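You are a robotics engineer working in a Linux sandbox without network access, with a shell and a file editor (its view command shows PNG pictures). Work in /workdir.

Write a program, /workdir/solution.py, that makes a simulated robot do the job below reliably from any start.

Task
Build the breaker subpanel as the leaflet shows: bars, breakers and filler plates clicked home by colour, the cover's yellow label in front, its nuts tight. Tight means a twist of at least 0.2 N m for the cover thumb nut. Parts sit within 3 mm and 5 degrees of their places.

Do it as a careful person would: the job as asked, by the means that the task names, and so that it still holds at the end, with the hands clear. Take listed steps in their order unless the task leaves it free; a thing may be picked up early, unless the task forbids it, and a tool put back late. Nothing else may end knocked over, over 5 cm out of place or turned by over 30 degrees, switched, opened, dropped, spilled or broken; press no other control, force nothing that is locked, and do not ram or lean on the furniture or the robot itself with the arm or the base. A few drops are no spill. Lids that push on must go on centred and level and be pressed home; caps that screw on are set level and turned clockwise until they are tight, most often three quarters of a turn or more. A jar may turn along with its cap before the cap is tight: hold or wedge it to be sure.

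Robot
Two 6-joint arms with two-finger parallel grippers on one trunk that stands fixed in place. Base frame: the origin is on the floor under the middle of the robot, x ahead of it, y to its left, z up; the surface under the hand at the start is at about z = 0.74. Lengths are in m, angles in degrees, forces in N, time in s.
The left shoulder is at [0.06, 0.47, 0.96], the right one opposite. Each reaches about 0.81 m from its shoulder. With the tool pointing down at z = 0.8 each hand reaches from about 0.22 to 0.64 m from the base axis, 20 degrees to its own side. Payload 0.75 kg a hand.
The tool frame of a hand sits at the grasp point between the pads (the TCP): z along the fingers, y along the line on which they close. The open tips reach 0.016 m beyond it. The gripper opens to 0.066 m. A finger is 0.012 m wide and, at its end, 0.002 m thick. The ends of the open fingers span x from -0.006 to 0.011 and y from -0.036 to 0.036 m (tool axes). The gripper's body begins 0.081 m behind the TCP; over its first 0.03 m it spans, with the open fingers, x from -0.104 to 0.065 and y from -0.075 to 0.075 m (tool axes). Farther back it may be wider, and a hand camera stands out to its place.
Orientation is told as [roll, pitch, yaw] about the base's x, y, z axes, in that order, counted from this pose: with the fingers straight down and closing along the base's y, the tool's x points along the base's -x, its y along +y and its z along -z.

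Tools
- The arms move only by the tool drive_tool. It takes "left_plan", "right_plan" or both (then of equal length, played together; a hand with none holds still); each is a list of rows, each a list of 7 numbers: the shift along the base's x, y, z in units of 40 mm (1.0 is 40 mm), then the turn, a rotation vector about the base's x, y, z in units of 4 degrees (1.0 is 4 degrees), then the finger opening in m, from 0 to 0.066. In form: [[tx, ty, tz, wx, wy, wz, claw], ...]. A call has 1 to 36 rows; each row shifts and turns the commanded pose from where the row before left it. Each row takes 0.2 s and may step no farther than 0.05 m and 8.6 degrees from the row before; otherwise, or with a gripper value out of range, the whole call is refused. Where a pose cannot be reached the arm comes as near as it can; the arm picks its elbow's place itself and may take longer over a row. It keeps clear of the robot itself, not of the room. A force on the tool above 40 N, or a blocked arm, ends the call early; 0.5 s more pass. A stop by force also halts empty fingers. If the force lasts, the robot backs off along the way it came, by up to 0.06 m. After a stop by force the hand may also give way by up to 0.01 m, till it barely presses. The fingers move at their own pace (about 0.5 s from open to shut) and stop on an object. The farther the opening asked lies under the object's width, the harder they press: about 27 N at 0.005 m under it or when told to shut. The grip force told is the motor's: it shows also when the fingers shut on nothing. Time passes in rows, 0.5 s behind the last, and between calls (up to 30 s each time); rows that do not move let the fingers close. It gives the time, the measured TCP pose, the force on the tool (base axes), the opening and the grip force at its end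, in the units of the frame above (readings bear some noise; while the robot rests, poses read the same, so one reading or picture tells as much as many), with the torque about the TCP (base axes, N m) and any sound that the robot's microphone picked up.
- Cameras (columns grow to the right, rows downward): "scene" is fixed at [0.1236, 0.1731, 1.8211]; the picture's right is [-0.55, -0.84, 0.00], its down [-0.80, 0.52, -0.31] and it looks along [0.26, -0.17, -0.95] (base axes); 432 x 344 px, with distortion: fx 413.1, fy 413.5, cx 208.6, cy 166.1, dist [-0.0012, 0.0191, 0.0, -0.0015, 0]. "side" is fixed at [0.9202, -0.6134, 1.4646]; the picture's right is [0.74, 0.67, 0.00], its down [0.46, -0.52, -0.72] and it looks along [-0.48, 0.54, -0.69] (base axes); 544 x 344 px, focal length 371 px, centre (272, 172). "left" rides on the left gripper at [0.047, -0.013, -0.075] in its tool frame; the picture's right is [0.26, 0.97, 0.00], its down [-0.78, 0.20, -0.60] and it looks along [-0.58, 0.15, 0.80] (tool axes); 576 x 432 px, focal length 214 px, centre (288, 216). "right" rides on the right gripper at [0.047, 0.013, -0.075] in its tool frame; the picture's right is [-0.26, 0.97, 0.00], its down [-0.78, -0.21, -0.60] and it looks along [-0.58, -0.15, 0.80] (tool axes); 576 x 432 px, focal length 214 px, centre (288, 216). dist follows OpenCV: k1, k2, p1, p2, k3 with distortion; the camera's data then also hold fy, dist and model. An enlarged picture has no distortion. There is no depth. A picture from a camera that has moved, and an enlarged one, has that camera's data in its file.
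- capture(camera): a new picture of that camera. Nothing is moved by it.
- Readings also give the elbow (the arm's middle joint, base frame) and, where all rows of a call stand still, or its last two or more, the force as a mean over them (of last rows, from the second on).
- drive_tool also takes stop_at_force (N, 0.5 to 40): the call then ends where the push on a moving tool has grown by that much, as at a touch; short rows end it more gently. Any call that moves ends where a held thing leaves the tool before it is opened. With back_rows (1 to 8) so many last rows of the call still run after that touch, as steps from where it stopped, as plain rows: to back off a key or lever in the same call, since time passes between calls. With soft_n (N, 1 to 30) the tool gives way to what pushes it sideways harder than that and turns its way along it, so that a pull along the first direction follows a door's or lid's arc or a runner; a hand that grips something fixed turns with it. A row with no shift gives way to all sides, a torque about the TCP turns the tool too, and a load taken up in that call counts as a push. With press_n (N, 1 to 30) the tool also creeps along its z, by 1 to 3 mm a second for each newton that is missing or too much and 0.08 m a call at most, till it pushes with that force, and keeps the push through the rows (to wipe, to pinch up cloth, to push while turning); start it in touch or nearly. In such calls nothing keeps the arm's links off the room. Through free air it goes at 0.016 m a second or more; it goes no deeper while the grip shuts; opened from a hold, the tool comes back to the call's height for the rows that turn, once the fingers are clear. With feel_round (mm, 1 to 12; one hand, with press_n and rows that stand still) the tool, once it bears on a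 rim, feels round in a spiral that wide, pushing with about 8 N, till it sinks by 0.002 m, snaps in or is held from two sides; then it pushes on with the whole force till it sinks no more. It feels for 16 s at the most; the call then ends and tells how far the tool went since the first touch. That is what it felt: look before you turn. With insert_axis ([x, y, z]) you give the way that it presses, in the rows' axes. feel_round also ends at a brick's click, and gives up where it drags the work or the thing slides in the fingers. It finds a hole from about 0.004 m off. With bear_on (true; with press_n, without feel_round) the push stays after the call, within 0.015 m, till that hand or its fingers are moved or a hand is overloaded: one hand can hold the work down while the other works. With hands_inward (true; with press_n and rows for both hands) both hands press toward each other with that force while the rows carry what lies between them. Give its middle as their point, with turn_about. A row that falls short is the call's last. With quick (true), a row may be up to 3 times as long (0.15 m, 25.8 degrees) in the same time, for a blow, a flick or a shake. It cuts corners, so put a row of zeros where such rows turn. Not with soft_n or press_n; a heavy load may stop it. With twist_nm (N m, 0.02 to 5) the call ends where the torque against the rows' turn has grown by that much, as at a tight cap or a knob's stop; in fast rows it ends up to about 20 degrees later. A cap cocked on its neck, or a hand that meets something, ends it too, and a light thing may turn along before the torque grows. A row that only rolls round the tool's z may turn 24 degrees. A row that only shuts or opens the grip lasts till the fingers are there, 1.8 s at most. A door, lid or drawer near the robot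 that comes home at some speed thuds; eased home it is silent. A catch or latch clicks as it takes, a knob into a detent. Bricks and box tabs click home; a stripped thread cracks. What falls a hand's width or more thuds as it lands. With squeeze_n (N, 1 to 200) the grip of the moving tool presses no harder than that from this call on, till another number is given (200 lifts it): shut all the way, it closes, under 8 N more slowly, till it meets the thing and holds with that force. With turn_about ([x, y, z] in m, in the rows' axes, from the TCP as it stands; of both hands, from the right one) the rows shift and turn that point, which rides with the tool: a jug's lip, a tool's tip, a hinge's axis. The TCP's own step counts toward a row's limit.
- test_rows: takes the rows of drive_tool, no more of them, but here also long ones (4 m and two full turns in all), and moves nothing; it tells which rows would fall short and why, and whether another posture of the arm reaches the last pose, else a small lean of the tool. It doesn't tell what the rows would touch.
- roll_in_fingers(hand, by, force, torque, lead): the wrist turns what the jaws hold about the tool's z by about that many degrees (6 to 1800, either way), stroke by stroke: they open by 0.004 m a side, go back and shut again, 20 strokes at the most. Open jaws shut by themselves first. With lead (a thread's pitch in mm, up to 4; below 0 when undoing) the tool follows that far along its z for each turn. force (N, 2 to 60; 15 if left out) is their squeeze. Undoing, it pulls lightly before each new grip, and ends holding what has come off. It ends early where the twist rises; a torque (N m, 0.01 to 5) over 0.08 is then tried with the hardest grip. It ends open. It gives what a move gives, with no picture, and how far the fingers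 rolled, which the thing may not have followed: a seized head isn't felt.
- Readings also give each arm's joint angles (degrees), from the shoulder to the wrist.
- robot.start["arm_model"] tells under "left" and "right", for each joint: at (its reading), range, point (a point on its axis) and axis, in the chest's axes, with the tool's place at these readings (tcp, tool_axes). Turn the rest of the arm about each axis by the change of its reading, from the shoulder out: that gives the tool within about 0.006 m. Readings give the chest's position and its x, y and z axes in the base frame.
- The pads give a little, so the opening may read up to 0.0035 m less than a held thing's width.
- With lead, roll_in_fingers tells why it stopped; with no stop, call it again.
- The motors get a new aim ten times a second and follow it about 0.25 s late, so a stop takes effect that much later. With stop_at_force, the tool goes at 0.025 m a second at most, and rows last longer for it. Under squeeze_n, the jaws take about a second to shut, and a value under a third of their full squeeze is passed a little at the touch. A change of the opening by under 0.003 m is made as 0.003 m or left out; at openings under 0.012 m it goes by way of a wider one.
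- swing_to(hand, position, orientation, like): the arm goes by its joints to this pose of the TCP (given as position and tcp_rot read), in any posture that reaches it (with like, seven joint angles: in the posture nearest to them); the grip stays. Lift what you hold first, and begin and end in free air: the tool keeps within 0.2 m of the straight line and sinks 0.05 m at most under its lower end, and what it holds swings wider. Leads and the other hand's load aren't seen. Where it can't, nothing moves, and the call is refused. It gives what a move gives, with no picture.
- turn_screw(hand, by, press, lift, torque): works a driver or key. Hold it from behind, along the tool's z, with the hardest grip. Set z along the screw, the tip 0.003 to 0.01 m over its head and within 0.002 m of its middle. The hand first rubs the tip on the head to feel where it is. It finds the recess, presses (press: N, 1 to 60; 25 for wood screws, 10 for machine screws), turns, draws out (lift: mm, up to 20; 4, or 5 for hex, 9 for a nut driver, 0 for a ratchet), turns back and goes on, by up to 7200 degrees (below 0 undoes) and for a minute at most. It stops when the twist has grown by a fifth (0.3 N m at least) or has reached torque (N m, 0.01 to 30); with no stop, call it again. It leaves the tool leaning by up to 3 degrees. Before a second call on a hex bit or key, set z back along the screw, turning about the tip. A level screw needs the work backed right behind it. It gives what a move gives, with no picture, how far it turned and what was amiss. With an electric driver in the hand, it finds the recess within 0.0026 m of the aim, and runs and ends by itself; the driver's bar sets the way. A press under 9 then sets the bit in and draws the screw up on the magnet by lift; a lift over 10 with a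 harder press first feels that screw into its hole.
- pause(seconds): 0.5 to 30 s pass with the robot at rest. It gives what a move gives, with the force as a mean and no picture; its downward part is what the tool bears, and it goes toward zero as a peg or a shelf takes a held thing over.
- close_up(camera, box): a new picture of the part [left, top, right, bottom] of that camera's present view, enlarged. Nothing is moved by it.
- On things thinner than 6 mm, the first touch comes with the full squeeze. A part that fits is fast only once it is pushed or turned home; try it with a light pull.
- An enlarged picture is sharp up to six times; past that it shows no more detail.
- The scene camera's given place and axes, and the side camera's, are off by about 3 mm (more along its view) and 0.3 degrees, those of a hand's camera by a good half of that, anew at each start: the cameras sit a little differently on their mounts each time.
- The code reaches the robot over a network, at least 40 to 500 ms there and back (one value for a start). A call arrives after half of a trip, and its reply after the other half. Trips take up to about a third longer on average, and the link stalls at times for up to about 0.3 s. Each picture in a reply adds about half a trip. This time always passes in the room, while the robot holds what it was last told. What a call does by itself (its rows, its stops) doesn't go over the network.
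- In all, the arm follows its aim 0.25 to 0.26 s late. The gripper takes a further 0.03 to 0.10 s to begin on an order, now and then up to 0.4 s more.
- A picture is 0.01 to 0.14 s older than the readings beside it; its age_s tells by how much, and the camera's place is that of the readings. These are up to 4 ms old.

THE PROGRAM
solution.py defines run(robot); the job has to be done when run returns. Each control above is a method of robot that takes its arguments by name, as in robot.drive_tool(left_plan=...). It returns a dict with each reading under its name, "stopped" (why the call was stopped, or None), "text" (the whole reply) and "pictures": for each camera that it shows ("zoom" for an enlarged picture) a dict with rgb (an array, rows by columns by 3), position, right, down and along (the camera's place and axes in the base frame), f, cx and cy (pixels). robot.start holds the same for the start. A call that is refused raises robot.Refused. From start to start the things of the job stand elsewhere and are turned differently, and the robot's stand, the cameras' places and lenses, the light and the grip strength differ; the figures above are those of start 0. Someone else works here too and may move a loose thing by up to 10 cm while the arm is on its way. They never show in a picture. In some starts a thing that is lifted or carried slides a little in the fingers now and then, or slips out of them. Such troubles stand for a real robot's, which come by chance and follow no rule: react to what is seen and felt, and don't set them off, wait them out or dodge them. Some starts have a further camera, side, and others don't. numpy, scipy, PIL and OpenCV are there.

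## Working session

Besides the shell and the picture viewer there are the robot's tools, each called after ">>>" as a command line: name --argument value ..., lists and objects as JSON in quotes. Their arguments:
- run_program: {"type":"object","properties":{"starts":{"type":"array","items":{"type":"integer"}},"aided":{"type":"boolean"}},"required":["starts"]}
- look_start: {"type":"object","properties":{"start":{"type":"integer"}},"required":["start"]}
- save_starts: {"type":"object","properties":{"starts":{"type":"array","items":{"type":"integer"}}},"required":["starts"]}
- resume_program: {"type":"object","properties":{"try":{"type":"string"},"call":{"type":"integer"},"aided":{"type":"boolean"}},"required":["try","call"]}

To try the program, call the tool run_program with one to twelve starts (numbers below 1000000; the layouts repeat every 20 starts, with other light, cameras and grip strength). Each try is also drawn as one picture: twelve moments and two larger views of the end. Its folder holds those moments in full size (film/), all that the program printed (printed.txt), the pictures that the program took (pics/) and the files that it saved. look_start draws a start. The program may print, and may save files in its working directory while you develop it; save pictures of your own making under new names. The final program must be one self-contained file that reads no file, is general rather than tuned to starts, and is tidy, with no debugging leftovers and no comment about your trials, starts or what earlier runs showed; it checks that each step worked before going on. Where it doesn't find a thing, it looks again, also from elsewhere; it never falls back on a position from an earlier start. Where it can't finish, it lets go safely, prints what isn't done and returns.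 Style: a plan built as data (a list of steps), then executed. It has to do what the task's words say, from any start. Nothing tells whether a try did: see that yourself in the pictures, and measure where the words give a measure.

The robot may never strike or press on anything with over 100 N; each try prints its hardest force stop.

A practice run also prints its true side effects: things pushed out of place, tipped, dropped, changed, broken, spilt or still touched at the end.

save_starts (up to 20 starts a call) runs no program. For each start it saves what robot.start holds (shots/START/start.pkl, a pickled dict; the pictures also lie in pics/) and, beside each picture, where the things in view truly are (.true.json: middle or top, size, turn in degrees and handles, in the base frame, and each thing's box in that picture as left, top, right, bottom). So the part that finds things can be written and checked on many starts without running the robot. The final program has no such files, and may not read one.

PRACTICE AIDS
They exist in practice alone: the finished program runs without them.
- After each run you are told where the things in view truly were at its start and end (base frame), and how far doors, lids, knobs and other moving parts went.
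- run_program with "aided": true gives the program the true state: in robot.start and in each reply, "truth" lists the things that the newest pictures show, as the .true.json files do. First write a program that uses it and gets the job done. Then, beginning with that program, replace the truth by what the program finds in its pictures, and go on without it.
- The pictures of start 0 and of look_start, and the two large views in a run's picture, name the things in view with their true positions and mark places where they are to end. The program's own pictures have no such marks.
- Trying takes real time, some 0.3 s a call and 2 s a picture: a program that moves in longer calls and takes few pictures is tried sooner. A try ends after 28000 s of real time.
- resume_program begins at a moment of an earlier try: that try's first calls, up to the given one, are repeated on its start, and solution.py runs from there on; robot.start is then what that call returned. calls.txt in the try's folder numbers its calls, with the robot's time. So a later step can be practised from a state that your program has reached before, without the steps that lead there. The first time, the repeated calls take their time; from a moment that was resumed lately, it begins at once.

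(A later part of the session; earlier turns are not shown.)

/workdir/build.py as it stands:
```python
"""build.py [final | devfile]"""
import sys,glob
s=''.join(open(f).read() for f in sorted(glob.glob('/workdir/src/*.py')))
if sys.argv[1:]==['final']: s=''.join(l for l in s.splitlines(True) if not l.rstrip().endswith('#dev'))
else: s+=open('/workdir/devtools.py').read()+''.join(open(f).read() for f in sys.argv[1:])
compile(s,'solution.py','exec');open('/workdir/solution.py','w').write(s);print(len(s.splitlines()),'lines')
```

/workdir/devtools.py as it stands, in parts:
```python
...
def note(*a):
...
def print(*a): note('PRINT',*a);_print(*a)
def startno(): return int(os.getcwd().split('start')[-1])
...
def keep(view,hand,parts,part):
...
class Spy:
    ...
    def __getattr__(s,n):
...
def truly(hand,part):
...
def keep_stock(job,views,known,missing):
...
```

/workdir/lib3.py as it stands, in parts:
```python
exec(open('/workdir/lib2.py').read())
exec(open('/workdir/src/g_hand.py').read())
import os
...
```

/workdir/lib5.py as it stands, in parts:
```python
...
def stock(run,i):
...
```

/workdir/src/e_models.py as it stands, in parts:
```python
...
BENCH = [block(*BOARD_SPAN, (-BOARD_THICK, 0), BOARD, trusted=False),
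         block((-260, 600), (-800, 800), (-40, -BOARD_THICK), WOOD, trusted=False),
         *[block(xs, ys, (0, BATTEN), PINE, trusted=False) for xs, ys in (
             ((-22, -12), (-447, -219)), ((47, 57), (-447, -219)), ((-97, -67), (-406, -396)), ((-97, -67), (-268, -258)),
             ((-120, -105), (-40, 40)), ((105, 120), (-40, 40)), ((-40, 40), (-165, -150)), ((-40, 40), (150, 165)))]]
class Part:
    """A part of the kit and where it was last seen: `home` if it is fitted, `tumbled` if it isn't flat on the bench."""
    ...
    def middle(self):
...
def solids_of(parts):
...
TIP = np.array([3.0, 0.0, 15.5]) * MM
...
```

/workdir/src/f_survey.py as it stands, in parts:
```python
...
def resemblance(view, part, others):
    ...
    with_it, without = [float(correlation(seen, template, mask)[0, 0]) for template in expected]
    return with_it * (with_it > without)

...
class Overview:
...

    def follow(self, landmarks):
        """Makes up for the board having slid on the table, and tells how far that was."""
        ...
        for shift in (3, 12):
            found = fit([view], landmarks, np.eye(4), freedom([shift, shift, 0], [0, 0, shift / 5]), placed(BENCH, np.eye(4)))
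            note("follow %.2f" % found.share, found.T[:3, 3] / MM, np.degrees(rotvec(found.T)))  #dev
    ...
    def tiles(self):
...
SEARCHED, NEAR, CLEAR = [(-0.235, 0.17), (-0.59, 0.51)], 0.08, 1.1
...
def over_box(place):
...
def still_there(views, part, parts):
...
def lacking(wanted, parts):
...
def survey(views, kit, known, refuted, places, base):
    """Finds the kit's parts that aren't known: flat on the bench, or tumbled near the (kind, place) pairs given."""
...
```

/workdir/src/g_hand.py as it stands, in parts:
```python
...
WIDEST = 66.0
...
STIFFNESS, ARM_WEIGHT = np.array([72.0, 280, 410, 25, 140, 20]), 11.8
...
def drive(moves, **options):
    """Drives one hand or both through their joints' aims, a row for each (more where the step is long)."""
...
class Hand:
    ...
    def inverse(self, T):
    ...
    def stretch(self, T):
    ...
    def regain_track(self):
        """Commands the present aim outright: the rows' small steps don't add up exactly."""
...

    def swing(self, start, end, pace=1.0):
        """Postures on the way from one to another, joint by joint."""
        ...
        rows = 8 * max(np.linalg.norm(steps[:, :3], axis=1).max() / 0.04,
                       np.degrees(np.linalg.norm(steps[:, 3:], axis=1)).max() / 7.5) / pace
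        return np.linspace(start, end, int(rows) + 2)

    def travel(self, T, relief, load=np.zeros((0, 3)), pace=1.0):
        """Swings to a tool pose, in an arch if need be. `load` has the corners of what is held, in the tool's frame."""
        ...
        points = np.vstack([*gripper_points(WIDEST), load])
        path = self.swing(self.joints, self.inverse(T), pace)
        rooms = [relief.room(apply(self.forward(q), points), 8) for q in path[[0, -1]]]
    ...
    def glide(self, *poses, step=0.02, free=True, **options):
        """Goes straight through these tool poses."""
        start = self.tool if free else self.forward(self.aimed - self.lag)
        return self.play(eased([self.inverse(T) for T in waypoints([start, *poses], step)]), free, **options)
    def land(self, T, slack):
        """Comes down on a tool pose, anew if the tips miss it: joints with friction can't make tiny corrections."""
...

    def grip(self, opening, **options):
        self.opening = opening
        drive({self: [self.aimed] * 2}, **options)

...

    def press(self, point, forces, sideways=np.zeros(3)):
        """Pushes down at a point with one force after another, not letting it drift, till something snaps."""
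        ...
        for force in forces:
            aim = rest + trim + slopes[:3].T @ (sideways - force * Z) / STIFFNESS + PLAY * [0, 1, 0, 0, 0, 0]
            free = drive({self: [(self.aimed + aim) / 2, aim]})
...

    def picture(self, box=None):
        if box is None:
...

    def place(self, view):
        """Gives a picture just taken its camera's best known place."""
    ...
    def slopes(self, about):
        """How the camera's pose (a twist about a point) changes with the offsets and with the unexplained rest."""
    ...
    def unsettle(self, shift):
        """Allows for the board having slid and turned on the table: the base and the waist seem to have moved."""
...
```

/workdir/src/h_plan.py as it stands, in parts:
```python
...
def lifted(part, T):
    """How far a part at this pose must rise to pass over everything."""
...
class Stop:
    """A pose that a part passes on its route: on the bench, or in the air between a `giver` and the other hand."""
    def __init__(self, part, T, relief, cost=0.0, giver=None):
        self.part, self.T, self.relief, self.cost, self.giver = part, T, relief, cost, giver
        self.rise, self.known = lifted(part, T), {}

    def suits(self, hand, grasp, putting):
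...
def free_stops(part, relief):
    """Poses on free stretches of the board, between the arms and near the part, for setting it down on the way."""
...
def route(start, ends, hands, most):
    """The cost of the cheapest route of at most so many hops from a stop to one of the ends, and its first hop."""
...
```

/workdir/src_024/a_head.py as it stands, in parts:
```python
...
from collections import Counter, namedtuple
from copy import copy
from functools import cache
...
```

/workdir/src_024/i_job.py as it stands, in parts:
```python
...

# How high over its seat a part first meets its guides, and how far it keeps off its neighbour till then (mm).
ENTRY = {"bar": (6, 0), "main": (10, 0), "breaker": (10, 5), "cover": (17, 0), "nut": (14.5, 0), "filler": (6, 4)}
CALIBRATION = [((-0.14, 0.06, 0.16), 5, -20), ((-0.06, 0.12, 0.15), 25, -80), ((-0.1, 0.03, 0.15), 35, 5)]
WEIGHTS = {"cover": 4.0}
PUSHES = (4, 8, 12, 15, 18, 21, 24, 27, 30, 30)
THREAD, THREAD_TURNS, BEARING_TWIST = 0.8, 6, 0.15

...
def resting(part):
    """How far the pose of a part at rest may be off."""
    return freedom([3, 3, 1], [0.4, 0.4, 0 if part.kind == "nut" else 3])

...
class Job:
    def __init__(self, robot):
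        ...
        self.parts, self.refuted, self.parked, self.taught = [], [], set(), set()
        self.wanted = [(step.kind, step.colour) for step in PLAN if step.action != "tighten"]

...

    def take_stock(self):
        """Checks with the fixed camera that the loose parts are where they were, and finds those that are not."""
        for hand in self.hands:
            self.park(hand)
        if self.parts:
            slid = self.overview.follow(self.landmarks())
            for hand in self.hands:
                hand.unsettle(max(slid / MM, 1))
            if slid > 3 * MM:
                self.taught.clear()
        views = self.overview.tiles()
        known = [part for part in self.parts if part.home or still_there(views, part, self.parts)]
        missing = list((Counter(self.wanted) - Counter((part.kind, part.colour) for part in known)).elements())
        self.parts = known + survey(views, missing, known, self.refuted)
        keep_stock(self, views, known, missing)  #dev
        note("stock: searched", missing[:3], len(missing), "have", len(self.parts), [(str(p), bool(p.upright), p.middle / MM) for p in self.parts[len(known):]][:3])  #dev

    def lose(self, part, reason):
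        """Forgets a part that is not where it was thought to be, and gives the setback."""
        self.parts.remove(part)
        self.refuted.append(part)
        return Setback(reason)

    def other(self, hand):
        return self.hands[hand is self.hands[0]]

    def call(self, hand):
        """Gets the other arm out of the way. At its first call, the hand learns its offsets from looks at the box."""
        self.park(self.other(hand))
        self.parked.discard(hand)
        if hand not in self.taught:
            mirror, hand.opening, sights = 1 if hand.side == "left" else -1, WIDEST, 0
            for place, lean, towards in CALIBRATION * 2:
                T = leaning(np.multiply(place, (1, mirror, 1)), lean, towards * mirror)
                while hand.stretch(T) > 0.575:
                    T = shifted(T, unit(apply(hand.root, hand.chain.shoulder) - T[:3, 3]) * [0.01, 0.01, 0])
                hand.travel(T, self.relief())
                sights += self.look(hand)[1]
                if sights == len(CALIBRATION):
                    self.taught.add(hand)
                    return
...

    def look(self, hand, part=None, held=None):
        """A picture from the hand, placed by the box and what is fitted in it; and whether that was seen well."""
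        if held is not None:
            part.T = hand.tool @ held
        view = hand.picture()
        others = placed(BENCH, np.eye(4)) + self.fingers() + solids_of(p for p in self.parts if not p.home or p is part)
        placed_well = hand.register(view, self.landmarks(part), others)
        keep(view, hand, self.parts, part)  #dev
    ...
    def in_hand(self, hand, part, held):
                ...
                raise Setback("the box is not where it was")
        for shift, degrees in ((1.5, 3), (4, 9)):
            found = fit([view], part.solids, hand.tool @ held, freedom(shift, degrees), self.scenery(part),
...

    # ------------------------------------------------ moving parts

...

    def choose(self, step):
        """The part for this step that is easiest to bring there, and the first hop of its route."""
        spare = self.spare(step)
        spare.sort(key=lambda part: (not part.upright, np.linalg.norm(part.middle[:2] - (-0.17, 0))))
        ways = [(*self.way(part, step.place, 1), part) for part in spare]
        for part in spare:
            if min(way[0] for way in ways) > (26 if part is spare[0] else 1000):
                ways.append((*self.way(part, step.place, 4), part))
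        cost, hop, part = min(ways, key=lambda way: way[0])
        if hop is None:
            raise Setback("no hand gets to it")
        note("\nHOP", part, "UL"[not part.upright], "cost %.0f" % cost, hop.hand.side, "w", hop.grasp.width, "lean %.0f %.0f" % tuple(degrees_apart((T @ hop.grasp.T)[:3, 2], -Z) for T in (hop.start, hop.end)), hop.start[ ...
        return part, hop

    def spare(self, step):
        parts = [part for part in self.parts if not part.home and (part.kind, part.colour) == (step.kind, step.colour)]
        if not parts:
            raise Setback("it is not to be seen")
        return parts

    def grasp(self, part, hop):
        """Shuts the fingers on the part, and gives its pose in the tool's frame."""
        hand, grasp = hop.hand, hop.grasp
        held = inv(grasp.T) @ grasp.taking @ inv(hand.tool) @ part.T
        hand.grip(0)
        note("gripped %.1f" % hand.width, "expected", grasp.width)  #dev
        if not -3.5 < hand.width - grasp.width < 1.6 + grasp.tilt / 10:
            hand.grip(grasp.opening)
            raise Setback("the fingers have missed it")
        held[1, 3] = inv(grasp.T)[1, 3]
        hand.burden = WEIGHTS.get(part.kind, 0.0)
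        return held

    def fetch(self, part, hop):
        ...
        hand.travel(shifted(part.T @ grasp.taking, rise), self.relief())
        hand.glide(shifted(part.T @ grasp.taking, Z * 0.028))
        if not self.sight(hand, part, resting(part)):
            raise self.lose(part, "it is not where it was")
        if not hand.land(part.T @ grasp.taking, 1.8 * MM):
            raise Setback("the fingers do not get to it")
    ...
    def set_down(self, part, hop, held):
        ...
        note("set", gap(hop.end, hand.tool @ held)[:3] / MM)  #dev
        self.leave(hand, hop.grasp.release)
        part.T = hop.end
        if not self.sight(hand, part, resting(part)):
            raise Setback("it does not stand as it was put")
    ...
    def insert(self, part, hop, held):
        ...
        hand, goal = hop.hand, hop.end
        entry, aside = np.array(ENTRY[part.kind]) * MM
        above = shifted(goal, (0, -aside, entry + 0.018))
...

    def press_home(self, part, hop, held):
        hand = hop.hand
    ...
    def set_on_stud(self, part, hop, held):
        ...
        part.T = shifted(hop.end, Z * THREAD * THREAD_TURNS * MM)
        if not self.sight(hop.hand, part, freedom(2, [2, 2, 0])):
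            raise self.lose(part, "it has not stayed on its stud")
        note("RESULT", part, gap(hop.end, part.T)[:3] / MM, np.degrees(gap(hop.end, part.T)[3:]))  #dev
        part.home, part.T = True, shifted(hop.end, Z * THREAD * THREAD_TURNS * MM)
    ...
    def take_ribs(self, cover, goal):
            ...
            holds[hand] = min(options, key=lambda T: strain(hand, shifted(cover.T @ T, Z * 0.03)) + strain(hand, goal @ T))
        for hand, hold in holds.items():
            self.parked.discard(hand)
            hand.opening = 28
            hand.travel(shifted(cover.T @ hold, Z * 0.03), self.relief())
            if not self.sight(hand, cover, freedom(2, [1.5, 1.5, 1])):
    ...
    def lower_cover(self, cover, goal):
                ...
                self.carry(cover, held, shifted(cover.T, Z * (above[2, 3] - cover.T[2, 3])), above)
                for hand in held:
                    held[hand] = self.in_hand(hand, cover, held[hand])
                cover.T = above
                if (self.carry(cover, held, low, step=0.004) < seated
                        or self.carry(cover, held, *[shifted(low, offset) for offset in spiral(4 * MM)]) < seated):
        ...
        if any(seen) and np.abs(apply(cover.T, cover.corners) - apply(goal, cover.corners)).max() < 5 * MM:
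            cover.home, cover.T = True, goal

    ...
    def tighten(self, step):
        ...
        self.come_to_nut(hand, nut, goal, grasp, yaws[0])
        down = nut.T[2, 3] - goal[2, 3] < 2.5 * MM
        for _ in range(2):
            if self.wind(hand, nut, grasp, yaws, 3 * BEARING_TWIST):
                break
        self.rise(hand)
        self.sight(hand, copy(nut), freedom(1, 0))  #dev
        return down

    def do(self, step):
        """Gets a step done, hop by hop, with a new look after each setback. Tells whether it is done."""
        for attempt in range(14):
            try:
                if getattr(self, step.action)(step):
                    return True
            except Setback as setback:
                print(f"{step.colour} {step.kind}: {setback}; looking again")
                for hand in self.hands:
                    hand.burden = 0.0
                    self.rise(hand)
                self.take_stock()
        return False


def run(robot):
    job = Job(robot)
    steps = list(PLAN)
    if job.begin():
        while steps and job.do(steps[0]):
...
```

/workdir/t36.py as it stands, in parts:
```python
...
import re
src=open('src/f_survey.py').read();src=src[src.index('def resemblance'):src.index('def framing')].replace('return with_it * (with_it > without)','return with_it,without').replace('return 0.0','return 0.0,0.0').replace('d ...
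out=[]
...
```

```bash
cd /workdir; python3 - <<'E'
def sub(f,a,b,n=1):
    s=open(f).read();assert s.count(a)>=1,(f,a);assert n==0 or s.count(a)==n,(f,a,s.count(a));open(f,'w').write(s.replace(a,b))
def span(f,a,b,new):
    s=open(f).read();i=s.index(a);j=s.index(b,i);open(f,'w').write(s[:i]+new+s[j:])
f='src/f_survey.py'
sub(f,'with_it * (with_it > without)','with_it * (with_it > without + 0.06)')
sub(f,'def follow(self, landmarks):','def follow(self, landmarks, others):')
sub(f,'[0, 0, shift / 5]), placed(BENCH, np.eye(4)))','[0, 0, shift / 5]), others)')
f='src/g_hand.py'
sub(f,'''        start = self.tool if free else''','''        if free and not self.tracked:
            self.regain_track()
        start = self.tool if free else''')
sub(f,'def swing(self, start, end, pace=1.0):','def swing(self, start, end):')
sub(f,'.max() / 7.5) / pace','.max() / 7.5)')
sub(f,'load=np.zeros((0, 3)), pace=1.0):','load=np.zeros((0, 3))):')
sub(f,'self.inverse(T), pace)','self.inverse(T))')
sub(f,'def press(self, point, forces, sideways=np.zeros(3)):','def press(self, point, forces):')
sub(f,'rest + trim + slopes[:3].T @ (sideways - force * Z) / STIFFNESS','rest + trim - force * slopes[2] / STIFFNESS')
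sub(f,'''    def grip(self, opening, **options):
        self.opening = opening
        drive({self: [self.aimed] * 2}, **options)''','''    def grip(self, opening):
        self.opening = opening
        drive({self: [self.aimed] * 2})''')
span(f,'    def picture(self, box=None):','    def place(self, view)','''    def picture(self):
        return View(self.robot.capture(camera=self.side)["pictures"][self.side])

''')
f='src/i_job.py'
span(f,'# How high over its seat','WEIGHTS =','''# How high over its seat a part first meets its guides, how far it keeps off its neighbour till then,
# and under which height it has entered them (mm).
ENTRY = {"bar": (6, 0, 3), "main": (10, 0, 7), "breaker": (10, 5, 7), "nut": (14.5, 0, 8.5), "filler": (6, 4, 3)}
# Where the left hand looks from, to learn its offsets and to search the bench: place, lean and heading.
CALIBRATION = [((-0.14, 0.06, 0.16), 5, -20), ((-0.06, 0.12, 0.15), 25, -80), ((-0.1, 0.03, 0.15), 35, 5)]
LOOKOUTS = [((-0.12, 0.3, 0.2), 0, 0), ((-0.14, 0.05, 0.2), 0, -20)]
''')
sub(f,'THREAD, THREAD_TURNS, BEARING_TWIST = 0.8, 6, 0.15','THREAD, THREAD_TURNS, BEARING_TWIST, TIGHT_TWIST = 0.8, 6, 0.15, 0.2')
sub(f,'''    return freedom([3, 3, 1], [0.4, 0.4, 0 if part.kind == "nut" else 3])''','''    spin = 0 if part.kind == "nut" else 3
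    return freedom(4, [5, 5, spin], part.T) if part.tumbled else freedom([3, 3, 1], [0.4, 0.4, spin])''')
span(f,'    def take_stock(self):','    def look(self, hand','''    def take_stock(self):
        """Checks with the fixed camera that the loose parts are where they were, and finds those that are not."""
        for hand in self.hands:
            self.park(hand)
        loose = [part for part in self.parts if not part.home]
        if self.parts:
            slid = self.overview.follow(self.landmarks(), placed(BENCH, np.eye(4)) + solids_of(loose))
            for hand in self.hands:
                hand.unsettle(max(slid / MM, 1))
            if slid > 3 * MM:
                self.taught.clear()
        views = self.overview.tiles()
        for part in [part for part in loose if not still_there(views, part, self.parts)]:
            self.lose(part)
        known = list(self.parts)  #dev
        self.search(views, self.last_seen())
        keep_stock(self, views, known, lacking(self.kit, known))  #dev

    def last_seen(self):
        """The places at which parts were lost most lately, each with the part's kind."""
        places = []
        for part in self.refuted[:-5:-1]:
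            if all(kind != part.kind or np.linalg.norm(place - part.middle[:2]) > 0.03 for kind, place in places):
                places.append((part.kind, part.middle[:2]))
        return places

    def search(self, views, places):
        found = survey(views, self.kit, self.parts, self.refuted, places, self.overview.base)
        note("stock: searched", lacking(self.kit, self.parts)[:3], "found", [(str(p), "T" if p.tumbled else "LU"[int(p.upright)], p.middle / MM) for p in found][:3], "have", len(self.parts + found))  #dev
        self.parts += found

    def search_all_over(self, step):
        """Looks for a step's missing part in every nook with the fixed camera, and then with the hands' cameras."""
        self.take_stock()
        if not self.spare(step):
            grid = product(*[np.arange(low + NEAR / 2, high, 2 * NEAR) for low, high in SEARCHED])
            self.search(self.overview.tiles(), [(step.kind, np.array(place)) for place in grid])
        for hand, lookout in product(self.hands, LOOKOUTS):
            if not self.spare(step):
                self.call(hand)
                self.search([self.look_from(hand, *lookout)[0]], self.last_seen())

    def spare(self, step):
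        return [part for part in self.parts if not part.home and (part.kind, part.colour) == (step.kind, step.colour)]

    def lose(self, part, reason=""):
        """Forgets a part that is not where it was thought to be, and gives the setback."""
        self.parts.remove(part)
        self.refuted.append(part)
        return Setback(reason)

    def other(self, hand):
        return self.hands[hand is self.hands[0]]

    def call(self, hand):
        """Gets the other arm out of the way. At its first call, the hand learns its offsets from looks at the box."""
        self.park(self.other(hand))
        self.parked.discard(hand)
        if hand not in self.taught:
            sights = 0
            for lookout in CALIBRATION * 2:
                sights += self.look_from(hand, *lookout)[1]
                if sights == len(CALIBRATION):
                    self.taught.add(hand)
                    return
            raise Setback(f"the {hand.side} hand does not see the box")

    def look_from(self, hand, place, lean, towards):
        mirror, hand.opening = 1 if hand.side == "left" else -1, WIDEST
        T = leaning(np.multiply(place, (1, mirror, 1)), lean, towards * mirror)
        while hand.stretch(T) > 0.575:
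            T = shifted(T, unit(apply(hand.root, hand.chain.shoulder) - T[:3, 3]) * [0.01, 0.01, 0])
        hand.travel(T, self.relief())
        return self.look(hand)

''')
sub(f,'self.wanted = [','self.kit = [')
span(f,'        for shift, degrees in ((1.5, 3), (4, 9)):','    # ------------------------------------------------ moving parts','''        snug, slid = [fit([view], part.solids, hand.tool @ held, free, self.scenery(part), apply(hand.tool, TIP), 4)
                      for free in (freedom(2, 2), freedom(4, 9))]
        found = slid if slid.share > snug.share + 0.1 else snug
        g = gap(hand.tool @ held, found.T)  #dev
        note("in hand share %.2f %.2f n %d" % (snug.share, slid.share, found.count), g[:3] / MM, np.degrees(g[3:]), "at", Part(part.kind, part.colour, found.T).middle / MM, "tilt %.0f" % degrees_apart(found.T[:3, 2], Z), "w %.1f" % hand.width)  #dev
        keep(None, hand, [Part(part.kind, part.colour, found.T)], None); truly(hand, part)  #dev
        return inv(hand.tool) @ found.T if found.share > 0.35 else held

''')
span(f,'    def choose(self, step):','    def grasp(self, part, hop):','''    def choose(self, step):
        """The part for this step that is easiest to bring there, and the first hop of its route."""
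        spare = sorted(self.spare(step), key=lambda part: (not part.upright, np.linalg.norm(part.middle[:2] - (-0.17, 0))))
        spare = [part for part in spare if over_box(part.middle)] or spare
        ways = [(*self.way(part, step.place, 1), part) for part in spare]
        for part in spare:
            if min(way[0] for way in ways) > (26 if part is spare[0] else 1000):
                ways.append((*self.way(part, step.place, 4), part))
        cost, hop, part = min(ways, key=lambda way: way[0])
        if hop is None:
            part, hop = self.in_the_way(spare)
        note("\\nHOP", part, "T" if part.tumbled else "UL"[not part.upright], "cost %.0f" % cost, hop.hand.side, "w", hop.grasp.width, "lean %.0f %.0f" % tuple(degrees_apart((T @ hop.grasp.T)[:3, 2], -Z) for T in (hop.start, hop.end)), hop.start[:3, 3] / MM, hop.end[:3, 3] / MM, "t", hop.hand.reading["clock"])  #dev
        return part, hop

    def in_the_way(self, parts):
        """The nearest neighbour of these parts that a hand gets to, and a hop that takes it aside."""
        pairs = [(np.linalg.norm(other.middle - part.middle), part, other) for part in parts for other in self.parts
                 if other is not part and not other.home]
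        for distance, part, other in sorted(pairs, key=lambda pair: pair[0]):
            if distance < ELBOW_ROOM:
                relief = self.relief(other)
                ends = [stop for stop in free_stops(other, relief) if np.linalg.norm(stop.middle - part.middle) > ELBOW_ROOM]
                hop = route(Stop(other, other.T, relief), ends, self.hands, 1)[1]
                if hop:
                    return other, hop
        raise Setback("no hand gets to it")

''')
sub(f,'WEIGHTS = {"cover": 4.0}','WEIGHTS, ELBOW_ROOM = {"cover": 4.0}, 0.14')
sub(f,'''        hand.glide(shifted(part.T @ grasp.taking, Z * 0.028))
        if not self.sight(hand, part, resting(part)):
            raise self.lose(part, "it is not where it was")
''','''        if part.tumbled:
            self.sight(hand, part, resting(part))
        hand.glide(shifted(part.T @ grasp.taking, Z * 0.028))
        if not self.sight(hand, part, resting(part)):
            raise self.lose(part, "it is not where it was")
''')
sub(f,'''        hand.burden = WEIGHTS.get(part.kind, 0.0)
''','''        hand.burden, part.tumbled = WEIGHTS.get(part.kind, 0.0), False
''')
span(f,'        entry, aside = np.array(ENTRY','    def press_home','''        entry, aside, entered = np.array(ENTRY[part.kind]) * MM
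        above, low = shifted(goal, (0, -aside, entry + 0.018)), shifted(goal, -Z * 2 * MM)
        held = self.bring(part, hop, held, above)
        for radius in (3, 4, 5, 6):
            hand.land(shifted(goal, Z * (entry + 3 * MM)) @ inv(held), 2 * MM)
            hand.glide(low @ inv(held), step=0.005, free=False)
            note("lowered", gap(goal, hand.tool @ held)[:3] / MM, np.degrees(gap(goal, hand.tool @ held)[3:]))  #dev
            if (hand.tool @ held)[2, 3] - goal[2, 3] > entered:
                hand.glide(*[shifted(low, offset) @ inv(held) for offset in spiral(radius * MM)], free=False)
                note("wiggled", gap(goal, hand.tool @ held)[:3] / MM)  #dev
            self.check_grip(part, hop, held)
            if part.T[2, 3] - goal[2, 3] < entered:
                return held
            hand.glide(above @ inv(held))
            hand.regain_track()
            held = self.in_hand(hand, part, held)
        raise Setback("it does not go in")

''')
sub(f,'''        part.T = hand.tool @ held
        self.leave(hand, hop.grasp.release)
        self.sight(hand, part, freedom(2, 2))
''','''        self.leave(hand, hop.grasp.release)
        part.T = hop.end; self.sight(hand, part, freedom(2, 2))  #dev
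''')
sub(f,'''        if not self.sight(hop.hand, part, freedom(2, [2, 2, 0])):
            raise self.lose(part, "it has not stayed on its stud")
''','''        seen = self.sight(hop.hand, part, freedom(2, [2, 2, 0]))
        if not seen or part.T[2, 3] - hop.end[2, 3] > 9 * MM:
            raise self.lose(part, "it does not sit level on its stud")
''')
sub(f,'''        for hand, hold in holds.items():
            self.parked.discard(hand)
            hand.opening = 28
''','''        for hand, hold in sorted(holds.items(), key=lambda item: item[0] in self.parked):
            self.parked.discard(hand)
            hand.opening = 28
''')
sub(f,'''                for hand in held:
                    held[hand] = self.in_hand(hand, cover, held[hand])
''','''                for hand in held:
                    with suppress(Setback):
                        held[hand] = self.in_hand(hand, cover, held[hand])
''')
sub(f,'''            cover.home, cover.T = True, goal''','''            cover.home, cover.tumbled, cover.T = True, False, goal''')
sub('src/a_head.py','from copy import copy','from contextlib import suppress\nfrom copy import copy')
span(f,'        down = nut.T[2, 3] - goal[2, 3] < 2.5 * MM','def run(robot):','''        down = nut.T[2, 3] - goal[2, 3] < 2.5 * MM
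        any(self.wind(hand, nut, grasp, yaws, 3 * TIGHT_TWIST) for _ in range(3))
        tight = hand.reading["stopped"] or any(self.wind(hand, nut, grasp, yaws, TIGHT_TWIST) for _ in range(3))
        self.rise(hand)
        note("TIGHT", down, bool(tight))  #dev
        return down and tight

    def do(self, step):
        """Gets a step done, hop by hop, with a new look after each setback. Tells whether it is done."""
        for attempt in range(20):
            try:
                if step.action != "tighten" and not self.spare(step):
                    self.search_all_over(step)
                    if not self.spare(step):
                        return False
                if getattr(self, step.action)(step):
                    return True
            except Setback as setback:
                print(f"{step.colour} {step.kind}: {setback}; looking again")
                for hand in self.hands:
                    hand.burden = 0.0
                    self.rise(hand)
                self.take_stock()
        return False


''')
sub('src/h_plan.py','''        self.rise, self.known = lifted(part, T), {}
''','''        self.rise, self.middle, self.known = lifted(part, T), Part(part.kind, part.colour, T).middle, {}
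''')
E
cat > t37.py <<'E'
exec(open('/workdir/lib5.py').read());note=print
for h in (Hand,): h.reading0=None
job,S=stock('024*117',2)
for h in job.hands: h.reading=dict(h.reading,clock=0)
step=[s for s in PLAN if s.colour=='red'][-1]
for k in range(5):
    t=time.time();p,h=job.choose(step);p.T=h.end;print('%.0f s'%(time.time()-t))
    if h.stop.T is step.place: break
exec(open('/workdir/t33.py').read().split("def test")[0].split('\n',1)[1])
job,S=stock('024*102',2);job.parts=S['known']+survey(S['views'],KIT,S['known'],[],[(p.kind,p.middle) for p in S['refuted'][-1:]],job.overview.base)
for h in job.hands: h.reading=dict(h.reading,clock=0)
for p in job.parts[-2:]:
    c,h=job.way(p,step.place,4);print(p,c,h and (h.hand.side,h.grasp.width,h.end[:3,3]/MM))
E
python3 t37.py
```

```text
HOP blue breaker U cost inf left w 12 lean 0 0 [-41.4 305.1   0.0] [-145.0   80.0    0.0] t 0
1 s

HOP red breaker L cost 28 left w 43.4 lean 40 50 [-54.5 390.6  12.3] [-145.0  -80.0    0.0] t 0
5 s

HOP red breaker U cost 10 right w 12 lean 10 10 [-145.0  -80.0    0.0] [-43.0 -26.2  12.0] t 0
0 s
   accept blue breaker T 1.12 [-43.9 276.3  29.0] tilt 41
   accept red breaker T 1.18 [-41.9 238.0  33.9] tilt 9
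blue breaker 14.4546297384266 ('left', 43.4, array([-43.0, -26.2,  12.0]))
red breaker 13.479915190927995 ('left', 12, array([-43.0, -26.2,  12.0]))
```

```bash
cd /workdir; grep -h -B4 "slip at" runs/024*/log.txt | cut -c1-230; cat > dev5.py <<'E'
import random
class Dropper(Spy):
    arm=None
    def drive_tool(s,**k):
        call=Spy.__getattr__(s,'drive_tool')
        if s.arm is None: return call(**k)
        (mode,side,width),s.arm=s.arm,None;name=side+'_plan';rows=[list(r) for r in k[name]]
        if mode=='lift':
            z=np.cumsum([r[2]*.04 for r in rows]);i=int(np.argmax(z>=min(random.uniform(.03,.055),z[-1]*.95)))
        else: i=random.randrange(max(len(rows)-2,1))
        rows=rows[:i+3]
        for r in rows[i:]: r[6]=min(width+7,66)*MM
        call(**{name:rows});a=call(**{name:[[0]*6+[0]]*5});a['stopped']='dropped';note('DROP',mode);return a
_grasp,_bring=Job.grasp,Job.bring
def grasp_(self,part,hop):
    held=_grasp(self,part,hop)
    if not hop.stop.giver and not getattr(self,'taking',0) and random.random()<PL[part.kind]/(1+2*DROPS[id(self.step)]): DROPS[id(self.step)]+=1;hop.hand.robot.arm=('lift',hop.hand.side,hop.hand.width)
    return held
def bring_(self,part,hop,held,above):
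    if random.random()<PC[part.kind]/(1+4*DROPS[id(self.step)]): DROPS[id(self.step)]+=1;hop.hand.robot.arm=('carry',hop.hand.side,hop.hand.width)
    return _bring(self,part,hop,held,above)
_over=Job.hand_over
def over_(self,*a):
    self.taking=1
    try: return _over(self,*a)
    finally: self.taking=0
Job.grasp,Job.bring,Job.hand_over=grasp_,bring_,over_
DROPS=Counter()
PL=dict(bar=.3,main=.4,breaker=.45,cover=.4,nut=.3,filler=.4);PC=dict(bar=.1,main=.1,breaker=.1,cover=.15,nut=.1,filler=.15)
def run(robot):
    s=startno();random.seed(s);job=Job(Dropper(robot));t0=time.process_time()
    try:
        job.begin();fails=0
        for step in PLAN:
            if step.action=='tighten' and (not ok or step is not PLAN[15+2*(s%4)]): continue
            job.step=step;ok=job.do(step)
            if not ok:
                print('Not done',step[:3]);fails+=1
                if step.kind=='cover' or fails>1: break
            if fails and step is PLAN[12]: break
        for hand in job.hands: job.park(hand)
    except Exception: print(traceback.format_exc())
    note('END cpu %.0f'%(time.process_time()-t0))
E
python3 - <<'E'
f='src/i_job.py';s=open(f).read()
s=s.replace("        for attempt in range(20):\n            try:\n                if step.action","        setbacks = Counter()\n        while setbacks.total() < 20 and max(setbacks.values(), default=0) < 6:\n            try:\n                if step.action")
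s=s.replace('''                    return True
            except Setback as setback:
''','''                    return True
                setbacks[setbacks.total()] += 1
            except Setback as setback:
                setbacks[str(setback)] += 1
''')
open(f,'w').write(s)
E
python3 build.py dev5.py; cp -r src src_026
```

```text
      TRUE fifteen amp breaker [-42.0 305.0  34.0] yaw -90.0 tilt 0 foot 0
land [0.9 0.6 0.3]
gripped 12.2 expected 12
   heard/stopped None stopped in row 4 (left hand): the held thing left the tool; the commanded pose is now the measured one []
slip at [-42.2 305.8  70.4]
--
      TRUE main breaker [-154.0  227.0   34.0] yaw -90.0 tilt 0 foot 0
land [-0.0  0.5 -0.8]
gripped 38.6 expected 38.1
   heard/stopped None stopped in row 5 (left hand): the held thing left the tool; the commanded pose is now the measured one []
slip at [-153.3  229.8   76.1]
--
      short [ 0.0  0.1 -0.1 -1.1  0.1  1.0] n 4 s 0.457 [ 0.1 -0.1 -0.0  0.2 -0.2 -0.1]
land [0.4 0.5 0.8]
gripped 12.2 expected 12
   heard/stopped None stopped in row 5 (left hand): the held thing left the tool; the commanded pose is now the measured one []
slip at [ 70.9 187.7  83.5]
--
      TRUE fifteen amp breaker [-42.0 185.0  34.0] yaw -90.0 tilt 0 foot 0
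land [-0.7 -0.4 -0.3]
gripped 12.1 expected 12
   heard/stopped None stopped in row 5 (left hand): the held thing left the tool; the commanded pose is now the measured one []
slip at [-41.2 183.9  75.4]
2049 lines
```

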